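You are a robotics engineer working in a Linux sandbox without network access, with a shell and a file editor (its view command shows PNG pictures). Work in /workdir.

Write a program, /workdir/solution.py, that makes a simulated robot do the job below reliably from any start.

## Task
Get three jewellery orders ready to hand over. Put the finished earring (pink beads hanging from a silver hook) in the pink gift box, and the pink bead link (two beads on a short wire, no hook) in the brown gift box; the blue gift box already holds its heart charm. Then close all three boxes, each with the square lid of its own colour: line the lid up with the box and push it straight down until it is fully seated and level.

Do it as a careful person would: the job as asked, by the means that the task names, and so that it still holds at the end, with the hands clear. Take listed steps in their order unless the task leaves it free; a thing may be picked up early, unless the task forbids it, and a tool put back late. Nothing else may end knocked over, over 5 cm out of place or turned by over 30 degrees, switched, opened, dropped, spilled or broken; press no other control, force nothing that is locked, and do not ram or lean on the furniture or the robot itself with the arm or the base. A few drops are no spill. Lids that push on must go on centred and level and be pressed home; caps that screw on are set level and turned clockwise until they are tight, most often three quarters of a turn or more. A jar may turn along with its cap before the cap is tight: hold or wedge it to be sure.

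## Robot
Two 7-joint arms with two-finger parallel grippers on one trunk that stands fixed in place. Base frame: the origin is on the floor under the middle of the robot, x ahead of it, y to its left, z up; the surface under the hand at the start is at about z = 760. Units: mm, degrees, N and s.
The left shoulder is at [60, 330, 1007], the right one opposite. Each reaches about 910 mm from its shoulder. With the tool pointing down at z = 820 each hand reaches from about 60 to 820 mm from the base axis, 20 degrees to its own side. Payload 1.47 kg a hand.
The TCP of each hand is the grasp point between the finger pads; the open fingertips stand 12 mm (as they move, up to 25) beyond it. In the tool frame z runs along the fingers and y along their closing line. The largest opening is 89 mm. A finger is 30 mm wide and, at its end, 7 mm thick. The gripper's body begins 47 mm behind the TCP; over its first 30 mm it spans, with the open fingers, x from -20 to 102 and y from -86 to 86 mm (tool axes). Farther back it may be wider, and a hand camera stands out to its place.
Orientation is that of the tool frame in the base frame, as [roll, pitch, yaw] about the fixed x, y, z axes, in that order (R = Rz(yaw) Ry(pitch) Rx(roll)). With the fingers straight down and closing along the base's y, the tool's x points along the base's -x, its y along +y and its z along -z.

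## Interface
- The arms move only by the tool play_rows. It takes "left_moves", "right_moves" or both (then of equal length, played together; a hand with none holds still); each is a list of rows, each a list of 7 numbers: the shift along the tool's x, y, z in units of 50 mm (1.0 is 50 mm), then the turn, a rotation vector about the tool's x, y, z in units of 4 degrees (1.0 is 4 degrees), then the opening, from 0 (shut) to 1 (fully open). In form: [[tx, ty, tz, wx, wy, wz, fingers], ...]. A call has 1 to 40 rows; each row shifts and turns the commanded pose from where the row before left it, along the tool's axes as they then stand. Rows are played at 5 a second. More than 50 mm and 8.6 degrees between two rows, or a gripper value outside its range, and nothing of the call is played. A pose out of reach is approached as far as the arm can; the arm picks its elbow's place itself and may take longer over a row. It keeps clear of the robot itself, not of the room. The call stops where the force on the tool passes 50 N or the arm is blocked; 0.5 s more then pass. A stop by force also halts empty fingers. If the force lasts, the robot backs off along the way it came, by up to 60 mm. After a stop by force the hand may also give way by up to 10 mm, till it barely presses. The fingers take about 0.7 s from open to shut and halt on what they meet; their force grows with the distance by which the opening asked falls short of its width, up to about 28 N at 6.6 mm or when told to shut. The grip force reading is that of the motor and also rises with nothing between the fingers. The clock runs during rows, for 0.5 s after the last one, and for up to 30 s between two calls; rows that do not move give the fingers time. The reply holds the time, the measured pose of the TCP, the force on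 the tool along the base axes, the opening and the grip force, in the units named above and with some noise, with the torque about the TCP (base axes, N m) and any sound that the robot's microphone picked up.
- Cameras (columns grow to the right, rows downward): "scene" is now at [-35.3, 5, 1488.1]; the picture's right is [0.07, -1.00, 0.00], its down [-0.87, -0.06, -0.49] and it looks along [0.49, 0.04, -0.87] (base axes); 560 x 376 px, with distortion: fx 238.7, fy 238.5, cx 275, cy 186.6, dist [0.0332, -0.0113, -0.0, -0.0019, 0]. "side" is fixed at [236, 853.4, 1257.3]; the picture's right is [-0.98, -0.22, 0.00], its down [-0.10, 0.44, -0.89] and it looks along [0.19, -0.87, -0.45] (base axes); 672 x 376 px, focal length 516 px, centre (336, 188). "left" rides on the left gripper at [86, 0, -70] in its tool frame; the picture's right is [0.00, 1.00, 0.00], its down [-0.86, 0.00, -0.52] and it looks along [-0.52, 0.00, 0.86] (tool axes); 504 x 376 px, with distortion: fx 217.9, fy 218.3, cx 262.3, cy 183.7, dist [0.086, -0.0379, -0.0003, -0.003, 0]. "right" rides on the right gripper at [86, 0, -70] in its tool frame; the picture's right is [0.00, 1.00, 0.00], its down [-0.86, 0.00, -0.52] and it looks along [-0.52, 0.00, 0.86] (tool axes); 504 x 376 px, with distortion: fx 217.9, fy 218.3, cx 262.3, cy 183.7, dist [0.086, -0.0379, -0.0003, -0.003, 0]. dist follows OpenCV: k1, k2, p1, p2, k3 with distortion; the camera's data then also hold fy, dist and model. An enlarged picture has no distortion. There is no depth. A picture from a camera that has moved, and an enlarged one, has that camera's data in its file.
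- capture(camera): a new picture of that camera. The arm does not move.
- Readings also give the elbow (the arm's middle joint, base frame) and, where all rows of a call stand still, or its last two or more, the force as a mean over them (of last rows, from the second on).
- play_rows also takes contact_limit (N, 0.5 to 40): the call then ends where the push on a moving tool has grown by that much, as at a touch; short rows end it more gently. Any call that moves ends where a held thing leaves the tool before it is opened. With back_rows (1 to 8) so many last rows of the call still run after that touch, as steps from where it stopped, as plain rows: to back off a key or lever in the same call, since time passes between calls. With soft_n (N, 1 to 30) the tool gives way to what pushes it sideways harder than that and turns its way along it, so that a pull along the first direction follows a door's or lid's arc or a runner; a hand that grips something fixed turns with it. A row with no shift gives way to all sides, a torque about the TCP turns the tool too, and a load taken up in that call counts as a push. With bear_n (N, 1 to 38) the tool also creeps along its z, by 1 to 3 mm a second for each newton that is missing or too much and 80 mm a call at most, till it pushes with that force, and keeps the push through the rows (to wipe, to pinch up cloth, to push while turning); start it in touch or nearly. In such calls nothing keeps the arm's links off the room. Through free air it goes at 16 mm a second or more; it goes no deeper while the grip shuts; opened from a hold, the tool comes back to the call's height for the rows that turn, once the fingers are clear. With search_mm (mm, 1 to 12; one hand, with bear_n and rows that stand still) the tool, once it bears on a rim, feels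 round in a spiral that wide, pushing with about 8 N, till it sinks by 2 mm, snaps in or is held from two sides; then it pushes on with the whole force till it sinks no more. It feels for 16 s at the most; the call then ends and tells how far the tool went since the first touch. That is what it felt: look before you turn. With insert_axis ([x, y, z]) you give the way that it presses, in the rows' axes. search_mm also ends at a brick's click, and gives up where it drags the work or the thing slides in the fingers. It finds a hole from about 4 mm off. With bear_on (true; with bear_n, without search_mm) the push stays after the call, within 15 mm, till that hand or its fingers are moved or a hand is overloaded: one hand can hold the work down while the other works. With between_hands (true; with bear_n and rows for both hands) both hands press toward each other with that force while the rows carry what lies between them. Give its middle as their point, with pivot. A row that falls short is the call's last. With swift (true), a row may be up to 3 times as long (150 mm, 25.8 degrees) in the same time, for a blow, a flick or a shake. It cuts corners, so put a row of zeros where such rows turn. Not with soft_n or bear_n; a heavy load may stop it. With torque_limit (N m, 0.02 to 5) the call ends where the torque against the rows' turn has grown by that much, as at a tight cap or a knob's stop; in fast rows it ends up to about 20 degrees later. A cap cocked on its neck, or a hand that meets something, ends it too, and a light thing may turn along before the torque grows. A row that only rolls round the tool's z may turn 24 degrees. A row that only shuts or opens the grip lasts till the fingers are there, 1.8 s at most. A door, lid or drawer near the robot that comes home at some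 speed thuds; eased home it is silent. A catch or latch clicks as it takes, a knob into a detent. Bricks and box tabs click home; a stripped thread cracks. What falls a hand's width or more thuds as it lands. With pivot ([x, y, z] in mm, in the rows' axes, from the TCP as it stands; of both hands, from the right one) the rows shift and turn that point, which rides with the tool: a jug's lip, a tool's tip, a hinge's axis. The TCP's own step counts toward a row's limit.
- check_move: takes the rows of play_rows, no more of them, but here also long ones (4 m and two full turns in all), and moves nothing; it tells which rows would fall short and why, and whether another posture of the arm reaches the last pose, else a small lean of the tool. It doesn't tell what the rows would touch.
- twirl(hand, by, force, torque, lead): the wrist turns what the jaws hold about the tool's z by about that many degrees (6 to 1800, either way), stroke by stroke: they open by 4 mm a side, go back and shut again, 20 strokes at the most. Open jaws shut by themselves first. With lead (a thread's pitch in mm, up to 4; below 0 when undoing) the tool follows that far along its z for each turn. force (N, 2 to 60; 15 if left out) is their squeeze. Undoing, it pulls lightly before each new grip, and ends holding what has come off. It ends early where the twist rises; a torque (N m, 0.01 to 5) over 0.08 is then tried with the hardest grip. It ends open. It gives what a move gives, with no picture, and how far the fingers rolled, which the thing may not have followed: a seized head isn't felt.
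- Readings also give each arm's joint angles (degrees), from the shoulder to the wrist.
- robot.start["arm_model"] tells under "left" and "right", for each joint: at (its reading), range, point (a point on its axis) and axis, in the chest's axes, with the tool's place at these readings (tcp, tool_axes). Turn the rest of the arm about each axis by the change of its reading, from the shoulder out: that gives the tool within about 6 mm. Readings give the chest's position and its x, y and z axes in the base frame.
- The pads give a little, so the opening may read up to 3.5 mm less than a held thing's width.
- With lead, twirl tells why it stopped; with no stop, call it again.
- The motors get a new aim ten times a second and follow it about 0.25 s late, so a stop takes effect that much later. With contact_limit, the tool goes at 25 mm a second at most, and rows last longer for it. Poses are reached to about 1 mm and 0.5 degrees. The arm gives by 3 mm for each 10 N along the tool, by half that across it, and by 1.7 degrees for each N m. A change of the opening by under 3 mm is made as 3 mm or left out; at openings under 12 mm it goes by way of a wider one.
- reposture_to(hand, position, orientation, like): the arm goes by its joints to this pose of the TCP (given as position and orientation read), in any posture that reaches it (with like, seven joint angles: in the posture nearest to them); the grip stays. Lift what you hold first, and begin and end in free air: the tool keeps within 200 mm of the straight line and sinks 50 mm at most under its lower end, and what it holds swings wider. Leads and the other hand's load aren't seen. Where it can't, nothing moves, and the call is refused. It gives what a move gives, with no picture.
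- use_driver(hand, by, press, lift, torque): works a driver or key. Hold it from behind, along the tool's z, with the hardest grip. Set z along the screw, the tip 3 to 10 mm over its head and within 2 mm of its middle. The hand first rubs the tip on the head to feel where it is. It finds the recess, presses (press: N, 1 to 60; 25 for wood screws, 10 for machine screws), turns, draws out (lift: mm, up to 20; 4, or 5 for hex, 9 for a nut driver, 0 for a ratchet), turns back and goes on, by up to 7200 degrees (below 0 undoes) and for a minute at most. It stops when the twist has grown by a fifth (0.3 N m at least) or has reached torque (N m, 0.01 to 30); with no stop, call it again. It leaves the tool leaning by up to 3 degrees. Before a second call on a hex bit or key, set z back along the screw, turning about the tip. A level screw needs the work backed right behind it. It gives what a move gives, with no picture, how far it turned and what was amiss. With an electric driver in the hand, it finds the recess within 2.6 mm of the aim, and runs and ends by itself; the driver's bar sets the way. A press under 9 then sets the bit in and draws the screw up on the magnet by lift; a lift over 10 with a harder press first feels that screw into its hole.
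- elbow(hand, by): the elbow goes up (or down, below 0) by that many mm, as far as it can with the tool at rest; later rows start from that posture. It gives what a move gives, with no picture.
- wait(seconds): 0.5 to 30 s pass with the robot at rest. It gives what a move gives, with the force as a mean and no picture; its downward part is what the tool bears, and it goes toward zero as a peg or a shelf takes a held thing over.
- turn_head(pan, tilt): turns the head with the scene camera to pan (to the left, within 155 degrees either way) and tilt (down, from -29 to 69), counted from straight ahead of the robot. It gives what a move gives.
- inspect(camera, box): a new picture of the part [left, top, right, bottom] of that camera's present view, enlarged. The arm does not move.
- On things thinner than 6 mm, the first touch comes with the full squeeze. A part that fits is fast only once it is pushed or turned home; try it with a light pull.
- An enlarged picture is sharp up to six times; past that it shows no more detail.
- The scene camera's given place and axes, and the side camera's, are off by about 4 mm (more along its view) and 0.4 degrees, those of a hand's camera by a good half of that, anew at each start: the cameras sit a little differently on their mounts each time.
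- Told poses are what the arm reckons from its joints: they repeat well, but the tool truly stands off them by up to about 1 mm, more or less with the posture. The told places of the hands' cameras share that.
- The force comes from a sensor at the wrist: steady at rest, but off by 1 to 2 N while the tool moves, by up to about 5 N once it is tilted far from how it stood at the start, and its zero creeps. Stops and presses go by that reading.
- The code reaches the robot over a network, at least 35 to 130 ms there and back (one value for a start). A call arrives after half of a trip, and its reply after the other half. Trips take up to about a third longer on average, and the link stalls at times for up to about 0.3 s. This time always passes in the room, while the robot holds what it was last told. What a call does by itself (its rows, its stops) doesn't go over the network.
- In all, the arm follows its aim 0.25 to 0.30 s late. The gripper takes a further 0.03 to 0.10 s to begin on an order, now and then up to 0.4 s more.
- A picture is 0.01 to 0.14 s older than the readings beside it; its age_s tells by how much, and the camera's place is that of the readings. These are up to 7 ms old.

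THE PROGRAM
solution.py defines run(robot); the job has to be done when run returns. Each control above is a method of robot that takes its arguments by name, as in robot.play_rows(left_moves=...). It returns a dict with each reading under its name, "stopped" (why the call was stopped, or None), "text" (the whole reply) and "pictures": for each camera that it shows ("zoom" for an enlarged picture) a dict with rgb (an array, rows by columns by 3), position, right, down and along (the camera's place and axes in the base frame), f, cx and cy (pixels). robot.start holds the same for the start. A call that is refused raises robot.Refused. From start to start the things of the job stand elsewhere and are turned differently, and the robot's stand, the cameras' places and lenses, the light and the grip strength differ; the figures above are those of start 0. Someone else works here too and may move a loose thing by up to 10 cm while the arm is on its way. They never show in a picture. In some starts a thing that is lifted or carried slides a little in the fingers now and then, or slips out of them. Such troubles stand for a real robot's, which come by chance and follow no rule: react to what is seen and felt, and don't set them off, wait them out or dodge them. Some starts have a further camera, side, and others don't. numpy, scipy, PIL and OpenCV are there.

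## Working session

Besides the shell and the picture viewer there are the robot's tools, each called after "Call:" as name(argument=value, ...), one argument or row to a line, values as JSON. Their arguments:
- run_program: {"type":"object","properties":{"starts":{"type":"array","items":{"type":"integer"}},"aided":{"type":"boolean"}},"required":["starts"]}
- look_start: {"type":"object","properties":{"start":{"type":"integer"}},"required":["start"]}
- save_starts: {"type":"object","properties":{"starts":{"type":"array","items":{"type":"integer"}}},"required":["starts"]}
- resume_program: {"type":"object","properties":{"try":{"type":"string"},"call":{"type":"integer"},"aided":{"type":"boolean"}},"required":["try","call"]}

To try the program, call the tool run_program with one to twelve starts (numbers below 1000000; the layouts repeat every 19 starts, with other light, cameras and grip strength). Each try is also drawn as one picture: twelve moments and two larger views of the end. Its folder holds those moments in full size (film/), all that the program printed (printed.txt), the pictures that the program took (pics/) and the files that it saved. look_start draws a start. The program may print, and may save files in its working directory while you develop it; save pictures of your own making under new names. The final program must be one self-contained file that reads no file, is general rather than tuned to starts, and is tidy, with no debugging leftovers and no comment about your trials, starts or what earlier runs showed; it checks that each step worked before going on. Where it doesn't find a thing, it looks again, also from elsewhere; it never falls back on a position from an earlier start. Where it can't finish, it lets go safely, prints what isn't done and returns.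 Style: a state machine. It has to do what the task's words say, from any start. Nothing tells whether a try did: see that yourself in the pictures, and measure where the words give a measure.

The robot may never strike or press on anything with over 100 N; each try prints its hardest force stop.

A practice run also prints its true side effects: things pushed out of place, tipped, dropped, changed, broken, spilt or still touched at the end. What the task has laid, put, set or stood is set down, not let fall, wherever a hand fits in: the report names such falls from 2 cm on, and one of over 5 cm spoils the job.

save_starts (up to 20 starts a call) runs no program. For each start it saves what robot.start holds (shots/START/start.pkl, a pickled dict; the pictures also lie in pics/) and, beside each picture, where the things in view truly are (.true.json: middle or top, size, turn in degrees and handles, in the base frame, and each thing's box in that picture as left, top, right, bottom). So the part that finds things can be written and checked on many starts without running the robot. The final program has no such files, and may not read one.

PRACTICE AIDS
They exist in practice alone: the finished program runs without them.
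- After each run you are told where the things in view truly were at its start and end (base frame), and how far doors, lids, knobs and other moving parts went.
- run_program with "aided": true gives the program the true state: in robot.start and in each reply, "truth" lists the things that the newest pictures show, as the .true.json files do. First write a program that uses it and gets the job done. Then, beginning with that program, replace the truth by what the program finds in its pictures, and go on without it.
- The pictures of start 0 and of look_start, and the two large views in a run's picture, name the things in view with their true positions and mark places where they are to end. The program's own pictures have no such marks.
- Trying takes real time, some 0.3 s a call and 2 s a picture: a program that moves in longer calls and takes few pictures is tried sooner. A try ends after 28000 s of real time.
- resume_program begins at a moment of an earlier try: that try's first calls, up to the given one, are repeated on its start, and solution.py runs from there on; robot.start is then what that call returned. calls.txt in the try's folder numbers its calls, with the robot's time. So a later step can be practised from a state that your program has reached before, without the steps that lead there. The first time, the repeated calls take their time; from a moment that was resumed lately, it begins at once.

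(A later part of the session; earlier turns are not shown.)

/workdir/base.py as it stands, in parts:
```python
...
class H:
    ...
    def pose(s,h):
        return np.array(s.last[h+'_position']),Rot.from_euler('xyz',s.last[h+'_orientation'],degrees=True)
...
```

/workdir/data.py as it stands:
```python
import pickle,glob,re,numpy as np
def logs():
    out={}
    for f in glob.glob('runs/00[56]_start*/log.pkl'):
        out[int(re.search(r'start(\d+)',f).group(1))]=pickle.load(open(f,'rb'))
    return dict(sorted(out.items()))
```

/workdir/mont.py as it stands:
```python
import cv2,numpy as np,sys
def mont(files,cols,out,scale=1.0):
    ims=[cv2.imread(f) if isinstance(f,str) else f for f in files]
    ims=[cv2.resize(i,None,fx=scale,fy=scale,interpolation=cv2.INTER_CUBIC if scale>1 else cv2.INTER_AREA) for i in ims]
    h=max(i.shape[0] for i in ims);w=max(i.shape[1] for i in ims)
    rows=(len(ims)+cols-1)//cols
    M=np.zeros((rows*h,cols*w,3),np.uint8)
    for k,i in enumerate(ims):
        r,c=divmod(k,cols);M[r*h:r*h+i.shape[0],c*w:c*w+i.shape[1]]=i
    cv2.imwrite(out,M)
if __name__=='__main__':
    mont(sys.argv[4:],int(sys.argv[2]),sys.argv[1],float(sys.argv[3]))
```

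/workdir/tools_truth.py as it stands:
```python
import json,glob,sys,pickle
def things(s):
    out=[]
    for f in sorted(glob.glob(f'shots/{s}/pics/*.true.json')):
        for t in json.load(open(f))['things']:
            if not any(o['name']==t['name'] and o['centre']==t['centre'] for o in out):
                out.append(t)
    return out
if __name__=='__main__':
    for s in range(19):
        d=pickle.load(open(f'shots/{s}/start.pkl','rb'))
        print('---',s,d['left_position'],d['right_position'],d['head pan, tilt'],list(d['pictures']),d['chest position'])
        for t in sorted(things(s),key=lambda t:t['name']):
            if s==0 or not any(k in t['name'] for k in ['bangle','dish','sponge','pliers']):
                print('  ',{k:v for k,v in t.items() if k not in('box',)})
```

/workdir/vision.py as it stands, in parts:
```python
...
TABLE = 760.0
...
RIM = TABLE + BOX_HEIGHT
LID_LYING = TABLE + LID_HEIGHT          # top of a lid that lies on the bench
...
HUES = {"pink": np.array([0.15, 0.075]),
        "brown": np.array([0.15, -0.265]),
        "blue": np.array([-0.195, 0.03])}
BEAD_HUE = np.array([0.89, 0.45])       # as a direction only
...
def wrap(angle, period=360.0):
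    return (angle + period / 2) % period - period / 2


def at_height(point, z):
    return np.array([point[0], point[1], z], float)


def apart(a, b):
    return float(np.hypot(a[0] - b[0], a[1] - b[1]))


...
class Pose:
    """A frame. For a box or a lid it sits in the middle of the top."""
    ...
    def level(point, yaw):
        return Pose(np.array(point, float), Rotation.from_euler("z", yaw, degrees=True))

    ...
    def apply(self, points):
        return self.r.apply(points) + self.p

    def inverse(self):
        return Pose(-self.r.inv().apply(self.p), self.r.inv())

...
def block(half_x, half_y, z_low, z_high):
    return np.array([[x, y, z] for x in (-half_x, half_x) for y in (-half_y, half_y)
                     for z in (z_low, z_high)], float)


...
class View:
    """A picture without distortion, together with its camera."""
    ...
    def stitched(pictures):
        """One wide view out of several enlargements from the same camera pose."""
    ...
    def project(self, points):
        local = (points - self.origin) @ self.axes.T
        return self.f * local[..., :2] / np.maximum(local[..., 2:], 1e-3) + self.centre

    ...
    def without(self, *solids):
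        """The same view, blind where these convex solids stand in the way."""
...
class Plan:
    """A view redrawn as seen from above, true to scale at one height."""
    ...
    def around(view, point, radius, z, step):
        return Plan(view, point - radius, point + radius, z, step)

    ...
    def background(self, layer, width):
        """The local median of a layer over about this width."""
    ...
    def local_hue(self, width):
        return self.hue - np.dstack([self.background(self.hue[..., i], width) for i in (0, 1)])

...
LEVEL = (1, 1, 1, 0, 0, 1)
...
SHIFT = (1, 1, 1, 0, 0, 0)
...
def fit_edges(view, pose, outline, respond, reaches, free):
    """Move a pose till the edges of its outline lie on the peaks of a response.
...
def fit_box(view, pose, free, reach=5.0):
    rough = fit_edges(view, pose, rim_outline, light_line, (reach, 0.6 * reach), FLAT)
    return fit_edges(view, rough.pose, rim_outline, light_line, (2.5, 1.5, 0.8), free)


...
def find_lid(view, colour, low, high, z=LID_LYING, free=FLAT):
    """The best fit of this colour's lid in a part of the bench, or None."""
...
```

View /workdir/view/a.png

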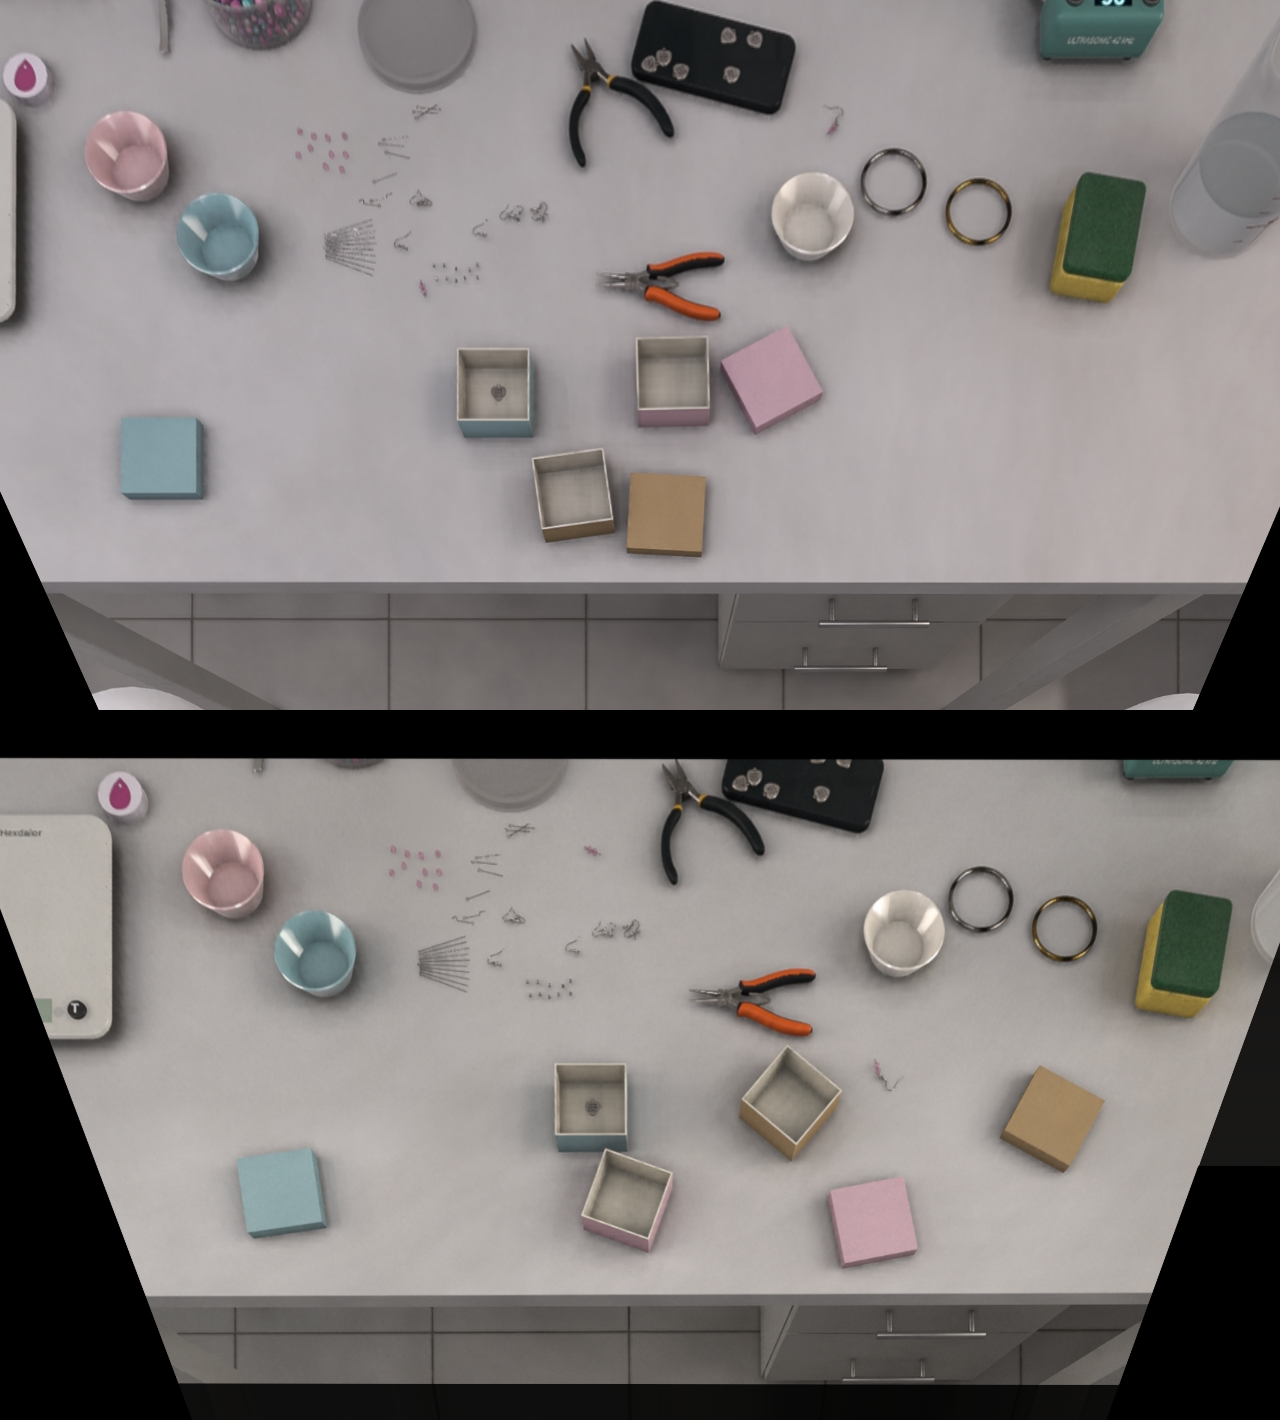

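```bash
cd /workdir && cat > t5.py <<'E'
from data import logs
from mont import mont
from vision import *
from tools_truth import things
L=logs()
ims=[]
for s,log in L.items():
    T=[t for e in log for t in (e['truth'] or [])]+things(s%19)
    e=[t for t in T if t['name']=='bead earring']; 
    print(s,[{k:v for k,v in t.items() if k!='box'} for t in e[:1]])
# bead hue in close-ups
for s,log in L.items():
    for e in log:
        if e['tag'] in('jewel_left','jewel_right'):
            l=[t['centre'] for t in e['truth'] if t['name']==('bead link' if 'left' in e['tag'] else 'bead drop')]
            if not l: continue
            v=View(e['pic']); p=Plan.around(v,np.array(l[0]),40,TABLE+3,0.4)
            h=p.local_hue(40); a=h@BEAD_HUE; c=slice(75,125)
            m=np.zeros_like(a,bool); m[c,c]=a[c,c]>0.5*a[c,c].max()
            print(s,e['tag'],np.round(h[m].mean(0),2),round(m.sum()*.16),np.round((p.light-p.background(p.light,40))[m].mean(),2), np.round(a[~ndimage.binary_dilation(m,iterations=8)].std(),3))
E
python3 t5.py
```

```text
1 [{'name': 'bead earring', 'centre': [768.0, -173.0, 761.0], 'size': [23.0, 22.0, 4.0], 'yaw': -98.0, 'tilt': 5, 'foot_top_z': [758.0, 764.0]}]
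2 [{'name': 'bead earring', 'centre': [519.0, -242.0, 761.0], 'size': [23.0, 22.0, 4.0], 'yaw': 140.0, 'tilt': 5, 'foot_top_z': [758.0, 764.0]}]
3 [{'name': 'bead earring', 'centre': [526.0, -240.0, 761.0], 'size': [23.0, 22.0, 4.0], 'yaw': 7.0, 'tilt': 5, 'foot_top_z': [758.0, 764.0]}]
4 [{'name': 'bead earring', 'centre': [453.0, -337.0, 761.0], 'size': [23.0, 22.0, 4.0], 'yaw': -88.0, 'tilt': 5, 'foot_top_z': [758.0, 764.0]}]
5 [{'name': 'bead earring', 'centre': [733.0, -453.0, 761.0], 'size': [23.0, 22.0, 4.0], 'yaw': -59.0, 'tilt': 5, 'foot_top_z': [758.0, 764.0]}]
6 [{'name': 'bead earring', 'centre': [467.0, -420.0, 761.0], 'size': [23.0, 22.0, 4.0], 'yaw': 168.0, 'tilt': 5, 'foot_top_z': [758.0, 764.0]}]
7 [{'name': 'bead earring', 'centre': [751.0, -341.0, 765.0], 'size': [23.0, 22.0, 4.0], 'yaw': -45.0, 'tilt': 28, 'foot_top_z': [758.0, 772.0]}]
8 [{'name': 'bead earring', 'centre': [615.0, -531.0, 761.0], 'size': [23.0, 22.0, 4.0], 'yaw': 151.0, 'tilt': 5, 'foot_top_z': [758.0, 764.0]}]
9 [{'name': 'bead earring', 'centre': [648.0, -428.0, 761.0], 'size': [23.0, 22.0, 4.0], 'yaw': -85.0, 'tilt': 5, 'foot_top_z': [758.0, 764.0]}]
10 [{'name': 'bead earring', 'centre': [522.0, -353.0, 761.0], 'size': [23.0, 22.0, 4.0], 'yaw': 57.0, 'tilt': 5, 'foot_top_z': [758.0, 764.0]}]
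11 [{'name': 'bead earring', 'centre': [584.0, -171.0, 761.0], 'size': [23.0, 22.0, 4.0], 'yaw': -119.0, 'tilt': 5, 'foot_top_z': [758.0, 764.0]}]
12 [{'name': 'bead earring', 'centre': [545.0, -126.0, 761.0], 'size': [23.0, 22.0, 4.0], 'yaw': 44.0, 'tilt': 5, 'foot_top_z': [758.0, 764.0]}]
13 [{'name': 'bead earring', 'centre': [591.0, -318.0, 761.0], 'size': [23.0, 22.0, 4.0], 'yaw': 16.0, 'tilt': 5, 'foot_top_z': [758.0, 764.0]}]
14 [{'name': 'bead earring', 'centre': [370.0, -352.0, 761.0], 'size': [23.0, 22.0, 4.0], 'yaw': 174.0, 'tilt': 5, 'foot_top_z': [758.0, 764.0]}]
15 [{'name': 'bead earring', 'centre': [649.0, -133.0, 761.0], 'size': [23.0, 22.0, 4.0], 'yaw': 122.0, 'tilt': 5, 'foot_top_z': [758.0, 764.0]}]
16 [{'name': 'bead earring', 'centre': [736.0, -177.0, 761.0], 'size': [23.0, 22.0, 4.0], 'yaw': 172.0, 'tilt': 5, 'foot_top_z': [758.0, 764.0]}]
17 [{'name': 'bead earring', 'centre': [518.0, -409.0, 761.0], 'size': [23.0, 22.0, 4.0], 'yaw': 39.0, 'tilt': 5, 'foot_top_z': [758.0, 764.0]}]
18 [{'name': 'bead earring', 'centre': [392.0, -335.0, 761.0], 'size': [23.0, 22.0, 4.0], 'yaw': 92.0, 'tilt': 5, 'foot_top_z': [758.0, 764.0]}]
19 [{'name': 'bead earring', 'centre': [515.0, -305.0, 761.0], 'size': [23.0, 22.0, 4.0], 'yaw': 114.0, 'tilt': 5, 'foot_top_z': [758.0, 764.0]}]
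1 jewel_left [0.22 0.12] 24 -0.29 0.011
2 jewel_left [0.24 0.12] 39 -0.33 0.006
3 jewel_right [0.19 0.1 ] 44 -0.23 0.008
3 jewel_left [0.22 0.12] 35 -0.29 0.01
4 jewel_right [0.19 0.1 ] 38 -0.27 0.006
4 jewel_left [0.22 0.12] 38 -0.24 0.007
5 jewel_left [0.24 0.13] 36 -0.28 0.004
6 jewel_right [0.26 0.12] 25 -0.38 0.005
6 jewel_left [0.21 0.1 ] 39 -0.2 0.009
7 jewel_left [0.21 0.1 ] 42 -0.27 0.013
8 jewel_right [0.2 0.1] 41 -0.27 0.006
8 jewel_left [0.21 0.1 ] 43 -0.2 0.005
9 jewel_left [0.2  0.11] 39 -0.26 0.022
10 jewel_right [0.23 0.12] 28 -0.42 0.005
10 jewel_left [0.29 0.15] 20 -0.43 0.019
12 jewel_left [0.23 0.12] 47 -0.22 0.009
13 jewel_left [0.21 0.11] 39 -0.21 0.057
14 jewel_right [0.19 0.11] 39 -0.31 0.008
14 jewel_left [0.22 0.11] 39 -0.25 0.005
15 jewel_left [0.21 0.1 ] 29 -0.3 0.023
16 jewel_left [0.22 0.12] 41 -0.26 0.011
17 jewel_right [0.23 0.12] 36 -0.38 0.004
17 jewel_left [0.26 0.14] 29 -0.33 0.006
18 jewel_right [0.26 0.13] 11 -0.47 0.01
18 jewel_left [0.26 0.14] 36 -0.35 0.029
19 jewel_right [0.24 0.11] 37 -0.23 0.005
19 jewel_left [0.23 0.11] 31 -0.31 0.005
```

```bash
cd /workdir && cat > t5.py <<'E'
from data import logs
from mont import mont
from vision import *
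from tools_truth import things
import pickle
L=logs()
ims=[];TR={}
for s,log in L.items():
    T=[t for e in log for t in (e['truth'] or [])]+things(s%19)
    e=[t for t in T if t['name']=='bead earring'][0]; l=[t for t in T if t['name']=='bead link'][0]
    TR[s]=(e['centre'],l['centre'])
    v=View.stitched([e['pic'] for e in L[s] if e['tag']=='tile'])
    p=Plan.around(v,np.array(e['centre']),110,TABLE+3,0.8)
    im=np.ascontiguousarray(p.rgb[::-1,::-1,::-1].astype(np.uint8));cv2.putText(im,str(s),(5,30),0,1,(0,0,255),2); ims.append(im)
mont(ims,5,'view/a.png',1.0)
pickle.dump(TR,open('jewel_truth.pkl','wb'))
E
python3 t5.py
```

```text
(no output)
```

View /workdir/view/a.png

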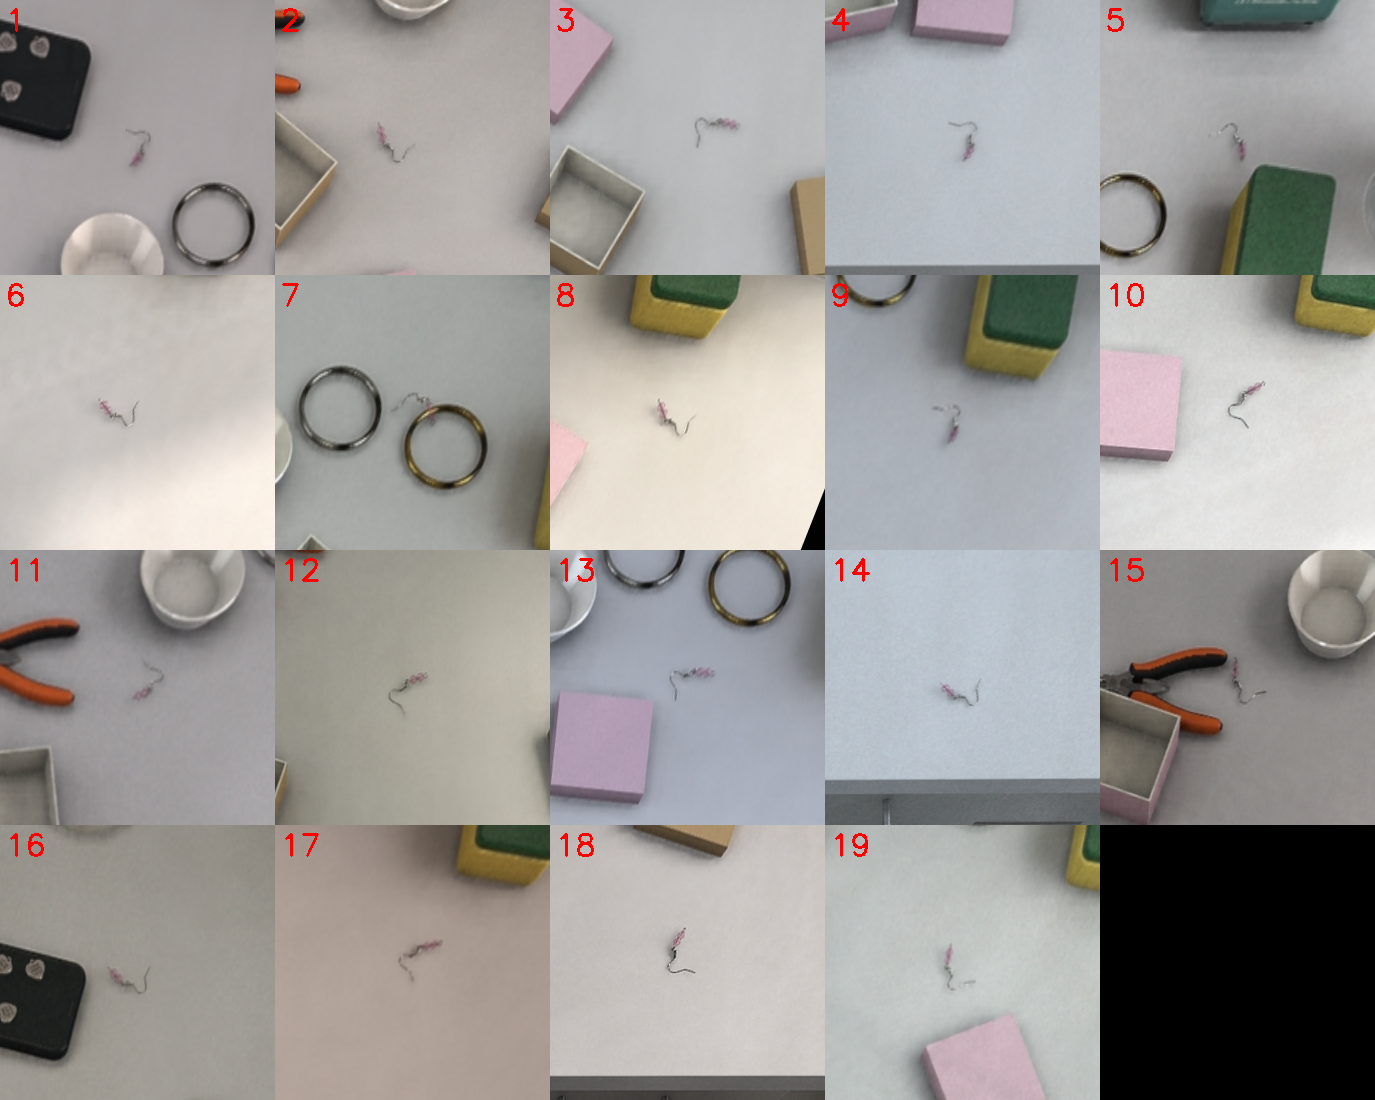

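```bash
cd /workdir
cat > t6.py <<'E'
from data import logs
from mont import mont
from vision import *
L=logs()
ims=[]
for s,tag in ((3,'jewel_right'),(8,'jewel_left')):
    e=[e for e in L[s] if e['tag']==tag][0]; h=tag.split('_')[1]
    v=View(e['pic']); T=Pose(np.array(e['last'][h+'_position']),Rotation.from_euler('xyz',e['last'][h+'_orientation'],degrees=True))
    print(T.inverse().apply(v.origin), T.r.inv().apply(v.axes).round(3), v.f, v.centre,e['last'][h+'_opening'])
    im=cv2.resize(e['pic']['rgb'][...,::-1],None,fx=2,fy=2,interpolation=cv2.INTER_CUBIC)
    for sg in (1,-1):
        for x in (-15,15):
            for y in (44.35,51.15):
                for z in (12.3,-5.7):
                    p=v.project(T.apply([x,sg*y,z])); cv2.circle(im,tuple(np.round(p*2+.5).astype(int)),2,(0,0,255),-1)
    ims.append(im[:400])
mont(ims,1,'view/a.png',1.0)
E
python3 t6.py; ls runs/003_start0/pics | head -80 | tr '\n' ' '; python3 mont.py view/b.png 2 1.0 runs/003_start0/pics/0{34,36,40,44}*.png
```

```text
[ 85.75461142   0.84988617 -69.55806433] [[-0.001  1.     0.   ]
 [-0.856 -0.    -0.516]
 [-0.516 -0.     0.856]] 384.1 [250.5 212.2] 88.9
[ 85.15390228   0.10518959 -70.64879236] [[ 0.002  1.     0.001]
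 [-0.856  0.002 -0.517]
 [-0.517  0.     0.856]] 384.1 [250.5 212.2] 88.8
000_left.json 000_left.png 000_right.json 000_right.png 000_scene.json 000_scene.png 000_side.json 000_side.png 005_scene.json 005_scene.png 006_zoom.json 006_zoom.png 007_zoom.json 007_zoom.png 010_zoom.json 010_zoom.png 015_zoom.json 015_zoom.png 017_zoom.json 017_zoom.png 020_zoom.json 020_zoom.png 026_zoom.json 026_zoom.png 028_zoom.json 028_zoom.png 034_right.json 034_right.png 036_right.json 036_right.png 040_zoom.json 040_zoom.png 044_zoom.json 044_zoom.png 
```

View /workdir/view/a.png

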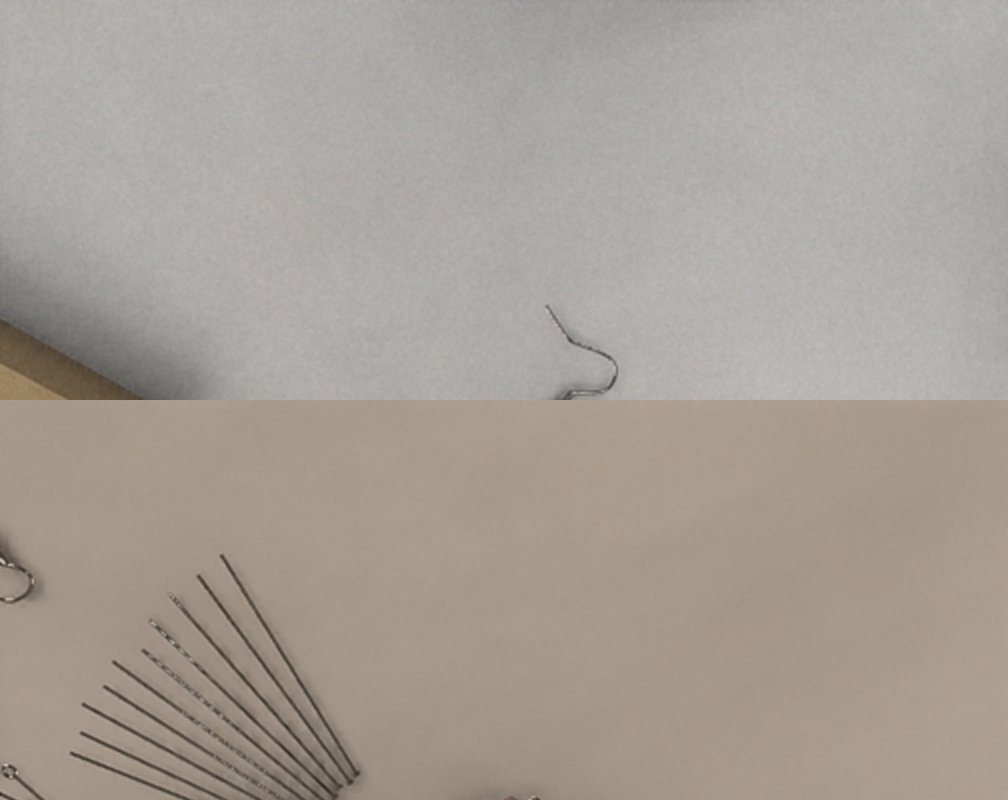

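View /workdir/view/b.png

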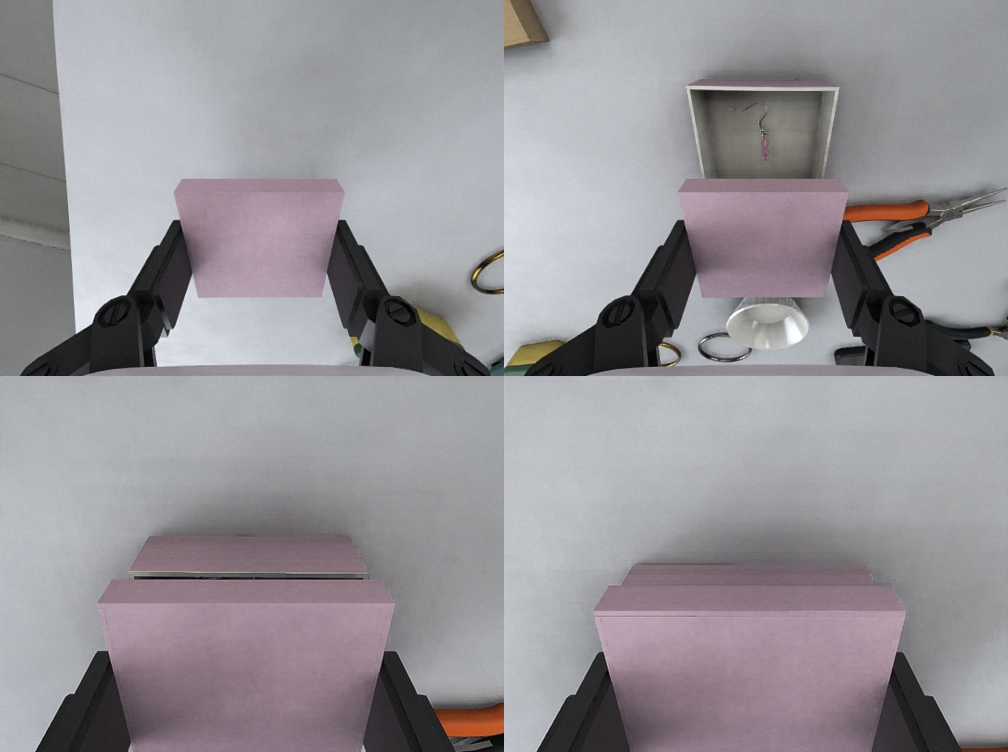

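```bash
cd /workdir && sed -i 's/im\[:400\]/im[400:]/' t6.py && python3 t6.py >/dev/null
```

```text
(no output)
```

View /workdir/view/a.png

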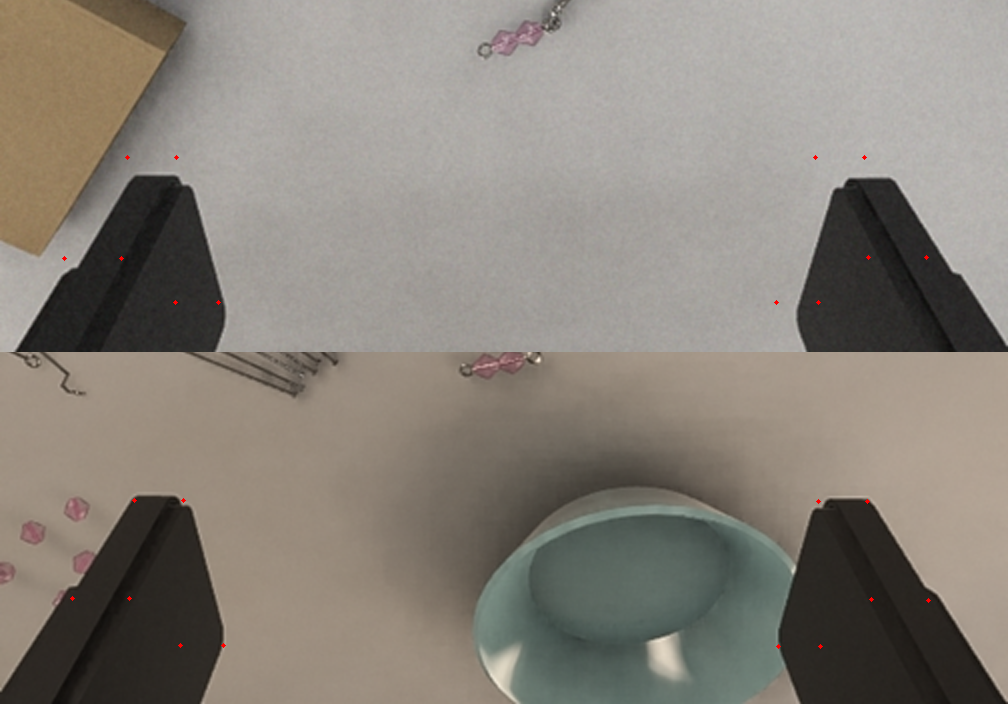

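```bash
cd /workdir && cat >> vision.py <<'E'


# --------------------------------------------------------------------- fingers
FINGER_HALF_WIDTH, FINGER_THICK, FINGER_THICK_ABOVE = 15.0, 6.8, 12.4


def finger_reach(opening):
    """How far the fingertips stand beyond the TCP; they swing on 55 mm links."""
    return np.sqrt(55.0 ** 2 - (opening / 2 - 9.0) ** 2) - 29.7


def finger_outline(opening):
    """The edges of both fingertips that the hand camera sees against the bench."""
    tip, x = finger_reach(opening), FINGER_HALF_WIDTH
    edges = []
    for side in (1, -1):
        inner, outer = side * opening / 2, side * (opening / 2 + FINGER_THICK)
        edges += [((x, inner + 2.2 * side, tip), (x, outer - 0.8 * side, tip), (1, 0, 1)),
                  ((x, outer, tip - 1), (x, outer, tip - 15), (0, side, 0)),
                  ((x - 4, inner, tip), (4 - x, inner, tip), (0, -side, 0))]
    edges = np.array(edges, float)
    return lambda pose, view: edges


def finger_solids(tool, opening):
    tip = finger_reach(opening)
    return [tool.apply(block(FINGER_HALF_WIDTH + 1, thick / 2 + 1, tip - 60, end + 1)
                       + [0, side * (opening + thick) / 2, 0])
            for side in (1, -1)
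            for thick, end in ((FINGER_THICK, tip), (FINGER_THICK_ABOVE, tip - 17))]


def camera_error(view, tool, opening):
    """The shift, in tool axes, that puts the camera where its view of the fingers says."""
    fit = fit_edges(view, tool, finger_outline(opening), dark_edge, (6, 4, 2, 1, 0.7), SHIFT)
    return tool.r.inv().apply(tool.p - fit.pose.p) if fit.share > 0.85 else None
E
cat > t7.py <<'E'
from data import logs
from vision import *
import vision
L=logs()
def tool(e,h): return Pose(np.array(e['last'][h+'_position']),Rotation.from_euler('xyz',e['last'][h+'_orientation'],degrees=True))
res=[];sh=[];lz=[]
for s,log in L.items():
    for h in ('left','right'):
        E=[e for e in log if e['tag'] in ('jewel_'+h,'lid_'+h,'box_'+h)]
        S=[camera_error(View(e['pic']),tool(e,h),88.8) for e in E]
        ok=[x for x in S if x is not None]
        if not ok: print(s,h,'none'); continue
        c=np.median(ok,0); sh.append(c)
        P=[];A=[]
        for e in E:
            T=tool(e,h); v=View(e['pic'],T.r.apply(c)).without(*finger_solids(T,88.8))
            if e['tag'].startswith('box'):
                t=[t for t in e['truth'] if t['name']=='gift box' and apart(t['centre'],T.p)<10]
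                if not t: continue
                f=fit_box(v,Pose.level(at_height(t[0]['centre'],RIM),t[0]['yaw']),LEVEL)
                if f.share>0.8: P.append(f.pose.p); A.append(T.r.as_matrix()[:2,:2])
            if e['tag'].startswith('lid'):
                fs=[find_lid(v,col,T.p-70,T.p+70,free=LEVEL) for col in HUES]
                fs=[f for f in fs if f and apart(f.pose.p,T.p)<15]
                lid=fs[0].pose.p[2]-LID_LYING if fs else np.nan
        if len(P)==3:
            M=np.vstack([np.hstack([np.eye(2),a]) for a in A]); sol=np.linalg.lstsq(M,np.array(P)[:,:2].ravel(),rcond=None)[0]
            res.append([*sol[2:],np.mean(P,0)[2]-RIM,lid])
        print(s,h,len(ok),len(S),c.round(1),np.std(ok,0).round(2),np.round(res[-1],2) if len(P)==3 else len(P))
print(np.mean(sh,0),np.std(sh,0)); print(np.nanmean(res,0),np.nanstd(res,0))
E
python3 t7.py
```

```text
1 left 4 5 [ 1.4 -1.6 -0.8] [0.42 0.27 0.22] [-1.34 -0.25 -1.94 -1.19]
1 right 4 4 [ 2.6 -1.   0.3] [0.92 0.52 0.27] [-0.46 -0.63 -1.96 -1.28]
2 left 5 5 [-1.3  0.8 -1. ] [0.36 0.42 0.36] 0
2 right 3 4 [ 0.2 -1.  -1.2] [0.2  0.71 0.05] 0
3 left 4 5 [ 0.1  1.  -5.4] [0.35 0.24 0.17] [-1.23  0.15 -1.85 -1.41]
3 right 4 5 [-0.2 -2.1  2.7] [0.42 0.44 0.13] [-1.61 -0.66 -1.83 -0.99]
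4 left 5 5 [ 0.1 -1.5  1. ] [0.52 0.25 0.11] [-1.56 -0.1  -2.18 -1.61]
4 right 5 5 [ 0.5  0.8 -2.2] [0.64 0.55 0.1 ] [-1.44 -0.41 -1.79 -1.02]
5 left 5 5 [-1.3 -0.7 -1.2] [0.23 0.18 0.15] [-1.12  0.17 -1.58 -0.92]
5 right 3 4 [ 2.8  2.3 -2.7] [0.39 0.76 0.15] [-0.52  0.93 -2.3  -1.25]
6 left 5 5 [-1.8  0.2 -0.9] [0.3  0.17 0.11] [-1.67 -0.15 -1.63 -1.06]
6 right 3 5 [-1.1  0.7  1.5] [0.44 0.78 0.11] [-0.66 -1.03 -2.16 -0.95]
7 left 5 5 [-2.3  1.3  1.2] [0.36 0.38 0.09] [-1.17 -0.15 -1.74 -0.86]
7 right 3 4 [-3.8 -2.9  4.1] [1.08 0.2  0.18] [-1.95 -0.84 -2.14 -0.75]
8 left 5 5 [-1.  -0.1 -1.7] [0.37 0.12 0.2 ] [-1.02 -0.02 -2.02 -0.89]
8 right 4 5 [-4.1  1.6  5.1] [0.57 0.89 0.26] [-1.84 -0.04 -1.72 -0.9 ]
9 left 5 5 [ 0.5 -1.4  1.7] [0.23 0.2  0.31] [-1.17  0.01 -2.15 -1.44]
9 right 4 4 [ 1.4 -1.6  0.3] [1.03 0.45 0.17] [-0.61 -0.52 -2.36 -1.35]
10 left 4 5 [ 0.7 -0.7  1.2] [0.14 0.07 0.06] [-1.24 -0.23 -1.81 -1.29]
10 right 5 5 [ 0.7 -1.4  1.8] [0.66 0.93 0.27] [-0.65  1.17 -2.11 -2.04]
11 left 5 5 [-1.1  2.2  2.5] [0.19 0.16 0.15] 0
11 right 2 4 [-0.3 -2.3 -0.6] [0.42 0.04 0.03] 0
12 left 5 5 [-3.4 -2.5  3.7] [0.21 0.32 0.09] [-1.44 -0.13 -1.47 -0.71]
12 right 4 4 [-1.1 -0.2  5.7] [0.86 0.83 0.15] [-1.35 -0.47 -2.1    nan]
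13 left 4 5 [-2.1  1.9  0.3] [0.25 0.19 0.05] [-1.1   0.03 -1.65 -0.89]
13 right 4 4 [-2.  -1.8  3.8] [0.31 0.8  0.22] [-0.72  0.46 -1.64 -1.1 ]
14 left 5 5 [-4.5 -0.3  4.2] [0.27 0.39 0.15] [-0.92 -0.08 -1.84 -0.9 ]
14 right 5 5 [-1.1  0.  -0.5] [0.77 0.63 0.14] [-1.32  1.01 -1.88 -1.2 ]
15 left 5 5 [-2.   0.2  1.1] [0.12 0.09 0.25] 0
15 right 4 4 [ 3.4 -1.8 -2. ] [0.55 0.76 0.19] [-0.71 -0.61 -1.62 -0.81]
16 left 2 5 [-3.3 -0.2  2.6] [0.13 0.19 0.23] [-1.48  0.11 -2.95 -1.97]
16 right 1 4 [-0.6  1.4  2.8] [0. 0. 0.] [-1.18 -1.22 -1.72 -1.01]
17 left 5 5 [-1.1  0.8 -1.1] [0.43 0.28 0.18] [-1.15 -0.32 -2.11 -1.24]
17 right 3 5 [-4.  -1.6  2.8] [0.19 0.44 0.15] [-0.47 -0.37 -1.69 -1.11]
18 left 4 5 [-3.9 -0.1  0.8] [0.3  0.42 0.08] [-0.84 -0.08 -1.57 -1.04]
18 right 4 5 [-5.8  3.   2.1] [0.38 0.46 0.05] 2
19 left 5 5 [ 2.3  1.3 -3.3] [0.38 0.16 0.16] [-0.87  0.02 -1.91 -1.22]
19 right 5 5 [-0.4  0.2 -1.6] [0.39 0.76 0.22] [-2.1  -0.24 -1.4  -1.  ]
[-0.96717966 -0.17955678  0.70804396] [2.12671048 1.45722163 2.43811544]
[-1.15354219 -0.14055338 -1.90080075 -1.14112518] [0.42576518 0.51584779 0.30443081 0.30776871]
```

```bash
cd /workdir && cat > t8.py <<'E'
from data import logs
from vision import *
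import pickle
L=logs()
def tool(e,h): return Pose(np.array(e['last'][h+'_position']),Rotation.from_euler('xyz',e['last'][h+'_orientation'],degrees=True))
for s in (1,7,10):
    log=L[s]; st=pickle.load(open(f'shots/{s}/start.pkl','rb'))
    for h in ('left','right'):
        E=[dict(pic=st['pictures'][h],last=st,tag='start')]+[e for e in log if e['tag'] in ('jewel_'+h,'lid_'+h,'box_'+h)]
        for e in E:
            v=View(e['pic']);T=tool(e,h)
            C=Rotation.from_matrix(v.axes.T); 
            print(s,h,e['tag'],T.inverse().apply(v.origin).round(2),(T.r.inv()*C).as_euler('xyz',degrees=True).round(2),round(wrap(T.yaw-180)))
print(e['pic']['position'],e['pic']['right'],e['pic'].keys())
E
python3 t8.py
```

```text
1 left start [ 85.58  -0.1  -70.05] [-3.111e+01 -5.000e-02  9.000e+01] 0
1 left jewel_left [ 85.84  -0.15 -70.4 ] [-3.107e+01 -4.000e-02  8.995e+01] 45
1 left lid_left [ 85.62   0.48 -69.85] [-3.103e+01 -2.000e-02  8.995e+01] 90
1 left box_left [ 86.08   0.33 -70.25] [-3.105e+01  2.000e-02  8.998e+01] 90
1 left box_left [ 85.51   0.5  -70.35] [-31.12   0.12  89.98] 160
1 left box_left [ 8.516e+01 -3.000e-02 -6.990e+01] [-3.121e+01  1.000e-02  9.001e+01] -130
1 right start [ 85.2   -1.22 -69.4 ] [-3.110e+01 -6.000e-02  9.001e+01] 0
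1 right lid_right [ 84.64  -0.24 -69.3 ] [-31.19  -0.09  89.97] -62
1 right box_right [ 84.43   0.37 -69.89] [-3.121e+01 -3.000e-02  8.996e+01] -89
1 right box_right [ 85.59   0.92 -69.75] [-31.18   0.13  90.01] -159
1 right box_right [ 86.55   0.35 -69.65] [-3.104e+01  5.000e-02  8.999e+01] 131
7 left start [ 85.7  -0.4 -70.3] [-3.118e+01 -6.000e-02  8.999e+01] 0
7 left jewel_left [ 85.84  -0.19 -70.2 ] [-31.12  -0.11  90.02] 45
7 left lid_left [ 85.69  -0.56 -70.25] [-3.108e+01 -9.000e-02  9.001e+01] 34
7 left box_left [ 86.21   0.35 -70.3 ] [-3.103e+01  1.000e-02  9.008e+01] 90
7 left box_left [ 85.63   0.12 -70.4 ] [-3.113e+01  7.000e-02  8.998e+01] 160
7 left box_left [ 85.29  -0.   -70.1 ] [-3.118e+01  5.000e-02  9.006e+01] -130
7 right start [ 84.5  -0.3 -69.4] [-3.120e+01 -6.000e-02  9.002e+01] 0
7 right lid_right [ 84.41   0.43 -69.45] [-3.121e+01  5.000e-02  9.002e+01] -45
7 right box_right [ 86.43   1.1  -69.95] [-31.15  -0.09  90.  ] -100
7 right box_right [ 86.69   0.75 -69.6 ] [-3.110e+01  5.000e-02  9.003e+01] -170
7 right box_right [ 86.47  -0.98 -69.2 ] [-3.111e+01  1.000e-02  8.998e+01] 120
10 left start [ 85.8   0.4 -70.4] [-31.08   0.1   90.05] 0
10 left jewel_left [ 85.75   0.24 -70.25] [-31.15   0.1   90.05] 45
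10 left lid_left [ 85.9    0.48 -70.2 ] [-3.114e+01  3.000e-02  9.001e+01] 28
10 left box_left [ 85.68   0.31 -70.2 ] [-31.16   0.13  90.03] 20
10 left box_left [ 85.52   0.59 -70.25] [-31.18   0.    90.03] 90
10 left box_left [ 8.565e+01  2.000e-02 -7.005e+01] [-3.122e+01 -5.000e-02  9.003e+01] 160
10 right start [ 86.5  -0.5 -69.7] [-3.113e+01  8.000e-02  9.002e+01] 0
10 right jewel_right [ 85.53  -1.16 -69.7 ] [-3.112e+01  7.000e-02  9.005e+01] -45
10 right lid_right [ 84.6   -0.71 -69.24] [-3.101e+01 -4.000e-02  9.007e+01] -95
10 right box_right [ 86.33  -1.4  -70.1 ] [-3.098e+01  7.000e-02  8.987e+01] -79
10 right box_right [ 84.68  -0.22 -69.45] [-31.1   -0.11  89.95] -149
10 right box_right [ 85.56   1.44 -69.45] [-3.121e+01 -5.000e-02  9.002e+01] 141
[ 550.4 -167.6  908.9] [-0.6309 -0.7758 -0.0008] dict_keys(['position', 'right', 'down', 'along', 'f', 'cx', 'cy', 'age_s', 'rgb'])
```

```bash
cd /workdir
cat > t7.py <<'E'
from data import logs
from vision import *
import vision
L=logs()
def tool(e,h): return Pose(np.array(e['last'][h+'_position']),Rotation.from_euler('xyz',e['last'][h+'_orientation'],degrees=True))
AX=np.array([[0,1,0],[-np.cos(np.radians(31.12)),0,-np.sin(np.radians(31.12))],[-np.sin(np.radians(31.12)),0,np.cos(np.radians(31.12))]])
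def view(e,h,c=0):
    T=tool(e,h); a=T.r.apply(AX)
    return View({**e['pic'],'position':T.apply(np.array([86,0,-70.])+c),'right':a[0],'down':a[1],'along':a[2]})
def outline(P):
    tip,x=12.3,15
    edges=[]
    for side in (1,-1):
        inner,outer=side*(44.4+P[0]),side*(44.4+P[1])
        edges+=[((x,side*46.8,tip+P[2]),(x,side*50.4,tip+P[2]),(1,0,1)),
                ((x,outer,tip-1),(x,outer,tip-15),(0,side,0)),
                ((x-4,inner,tip),(4-x,inner,tip),(0,-side,0))]
    edges=np.array(edges,float)
    return lambda p,v:edges
if __name__=='__main__':
  import sys
  P=[float(a) for a in sys.argv[1:4]]
  res=[];sh=[];shares=[];sd=[]
  for s,log in L.items():
    for h in ('left','right'):
        E=[e for e in log if e['tag'] in ('jewel_'+h,'lid_'+h,'box_'+h)]
        ok=[]
        for e in E:
            T=tool(e,h);f=fit_edges(view(e,h),T,outline(P),dark_edge,(6,4,2,1,.7),SHIFT); shares.append(f.share)
            if f.share>.85: ok.append(T.r.inv().apply(T.p-f.pose.p))
        if not ok: print(s,h,'none'); continue
        c=np.median(ok,0); sh.append(c); sd.append(np.std(ok,0))
        Q=[];A=[];lid=np.nan
        for e in E:
            T=tool(e,h); v=view(e,h,c).without(*finger_solids(T,88.8))
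            if e['tag'].startswith('box'):
                t=[t for t in e['truth'] if t['name']=='gift box' and apart(t['centre'],T.p)<10]
                if not t: continue
                f=fit_box(v,Pose.level(at_height(t[0]['centre'],RIM),t[0]['yaw']),LEVEL)
                if f.share>0.8: Q.append(f.pose.p); A.append(T.r.as_matrix()[:2,:2])
            if e['tag'].startswith('lid'):
                fs=[find_lid(v,col,T.p-70,T.p+70,free=LEVEL) for col in HUES]
                fs=[f for f in fs if f and apart(f.pose.p,T.p)<15]
                lid=fs[0].pose.p[2]-LID_LYING if fs else np.nan
        if len(Q)==3:
            M=np.vstack([np.hstack([np.eye(2),a]) for a in A]); sol=np.linalg.lstsq(M,np.array(Q)[:,:2].ravel(),rcond=None)[0]
            res.append([*sol[2:],np.mean(Q,0)[2]-RIM,lid,np.abs(M@sol-np.array(Q)[:,:2].ravel()).max()])
  np.set_printoptions(precision=2,suppress=True)
  print('shift',np.mean(sh,0),np.std(sh,0),'within',np.mean(sd,0)); print('res',len(res),np.nanmean(res,0),np.nanstd(res,0)); print(np.percentile(shares,[5,10,25,50]))
E
python3 t7.py 0 6.8 0 & python3 t7.py 0.6 7.2 0; wait;  python3 t7.py 1.0 7.0 0 & python3 t7.py 0.2 7.6 0; wait
```

```text
shift [-1.3  -0.06  0.64] [2.06 1.42 2.51] within [0.01 0.01 0.02]
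res 32 [-1.23 -0.03 -1.82 -0.99  0.11] [0.18 0.13 0.29 0.27 0.08]
[0.64 0.78 0.92 0.92]
shift [-0.74 -0.06 -0.46] [2.08 1.44 2.55] within [0.01 0.01 0.02]
res 32 [-0.68 -0.03 -0.72  0.11  0.11] [0.18 0.13 0.29 0.27 0.08]
[0.64 0.78 0.92 0.92]
shift [-0.19 -0.06  0.28] [2.1  1.44 2.52] within [0.02 0.01 0.02]
res 32 [-0.12 -0.03 -1.47 -0.64  0.11] [0.18 0.13 0.29 0.28 0.08]
[0.68 0.82 0.96 0.96]
shift [-1.   -0.06 -1.2 ] [2.07 1.45 2.57] within [0.02 0.01 0.02]
res 32 [-0.93 -0.04  0.01  0.85  0.11] [0.18 0.13 0.3  0.28 0.08]
[0.62 0.74 0.88 0.88]
```

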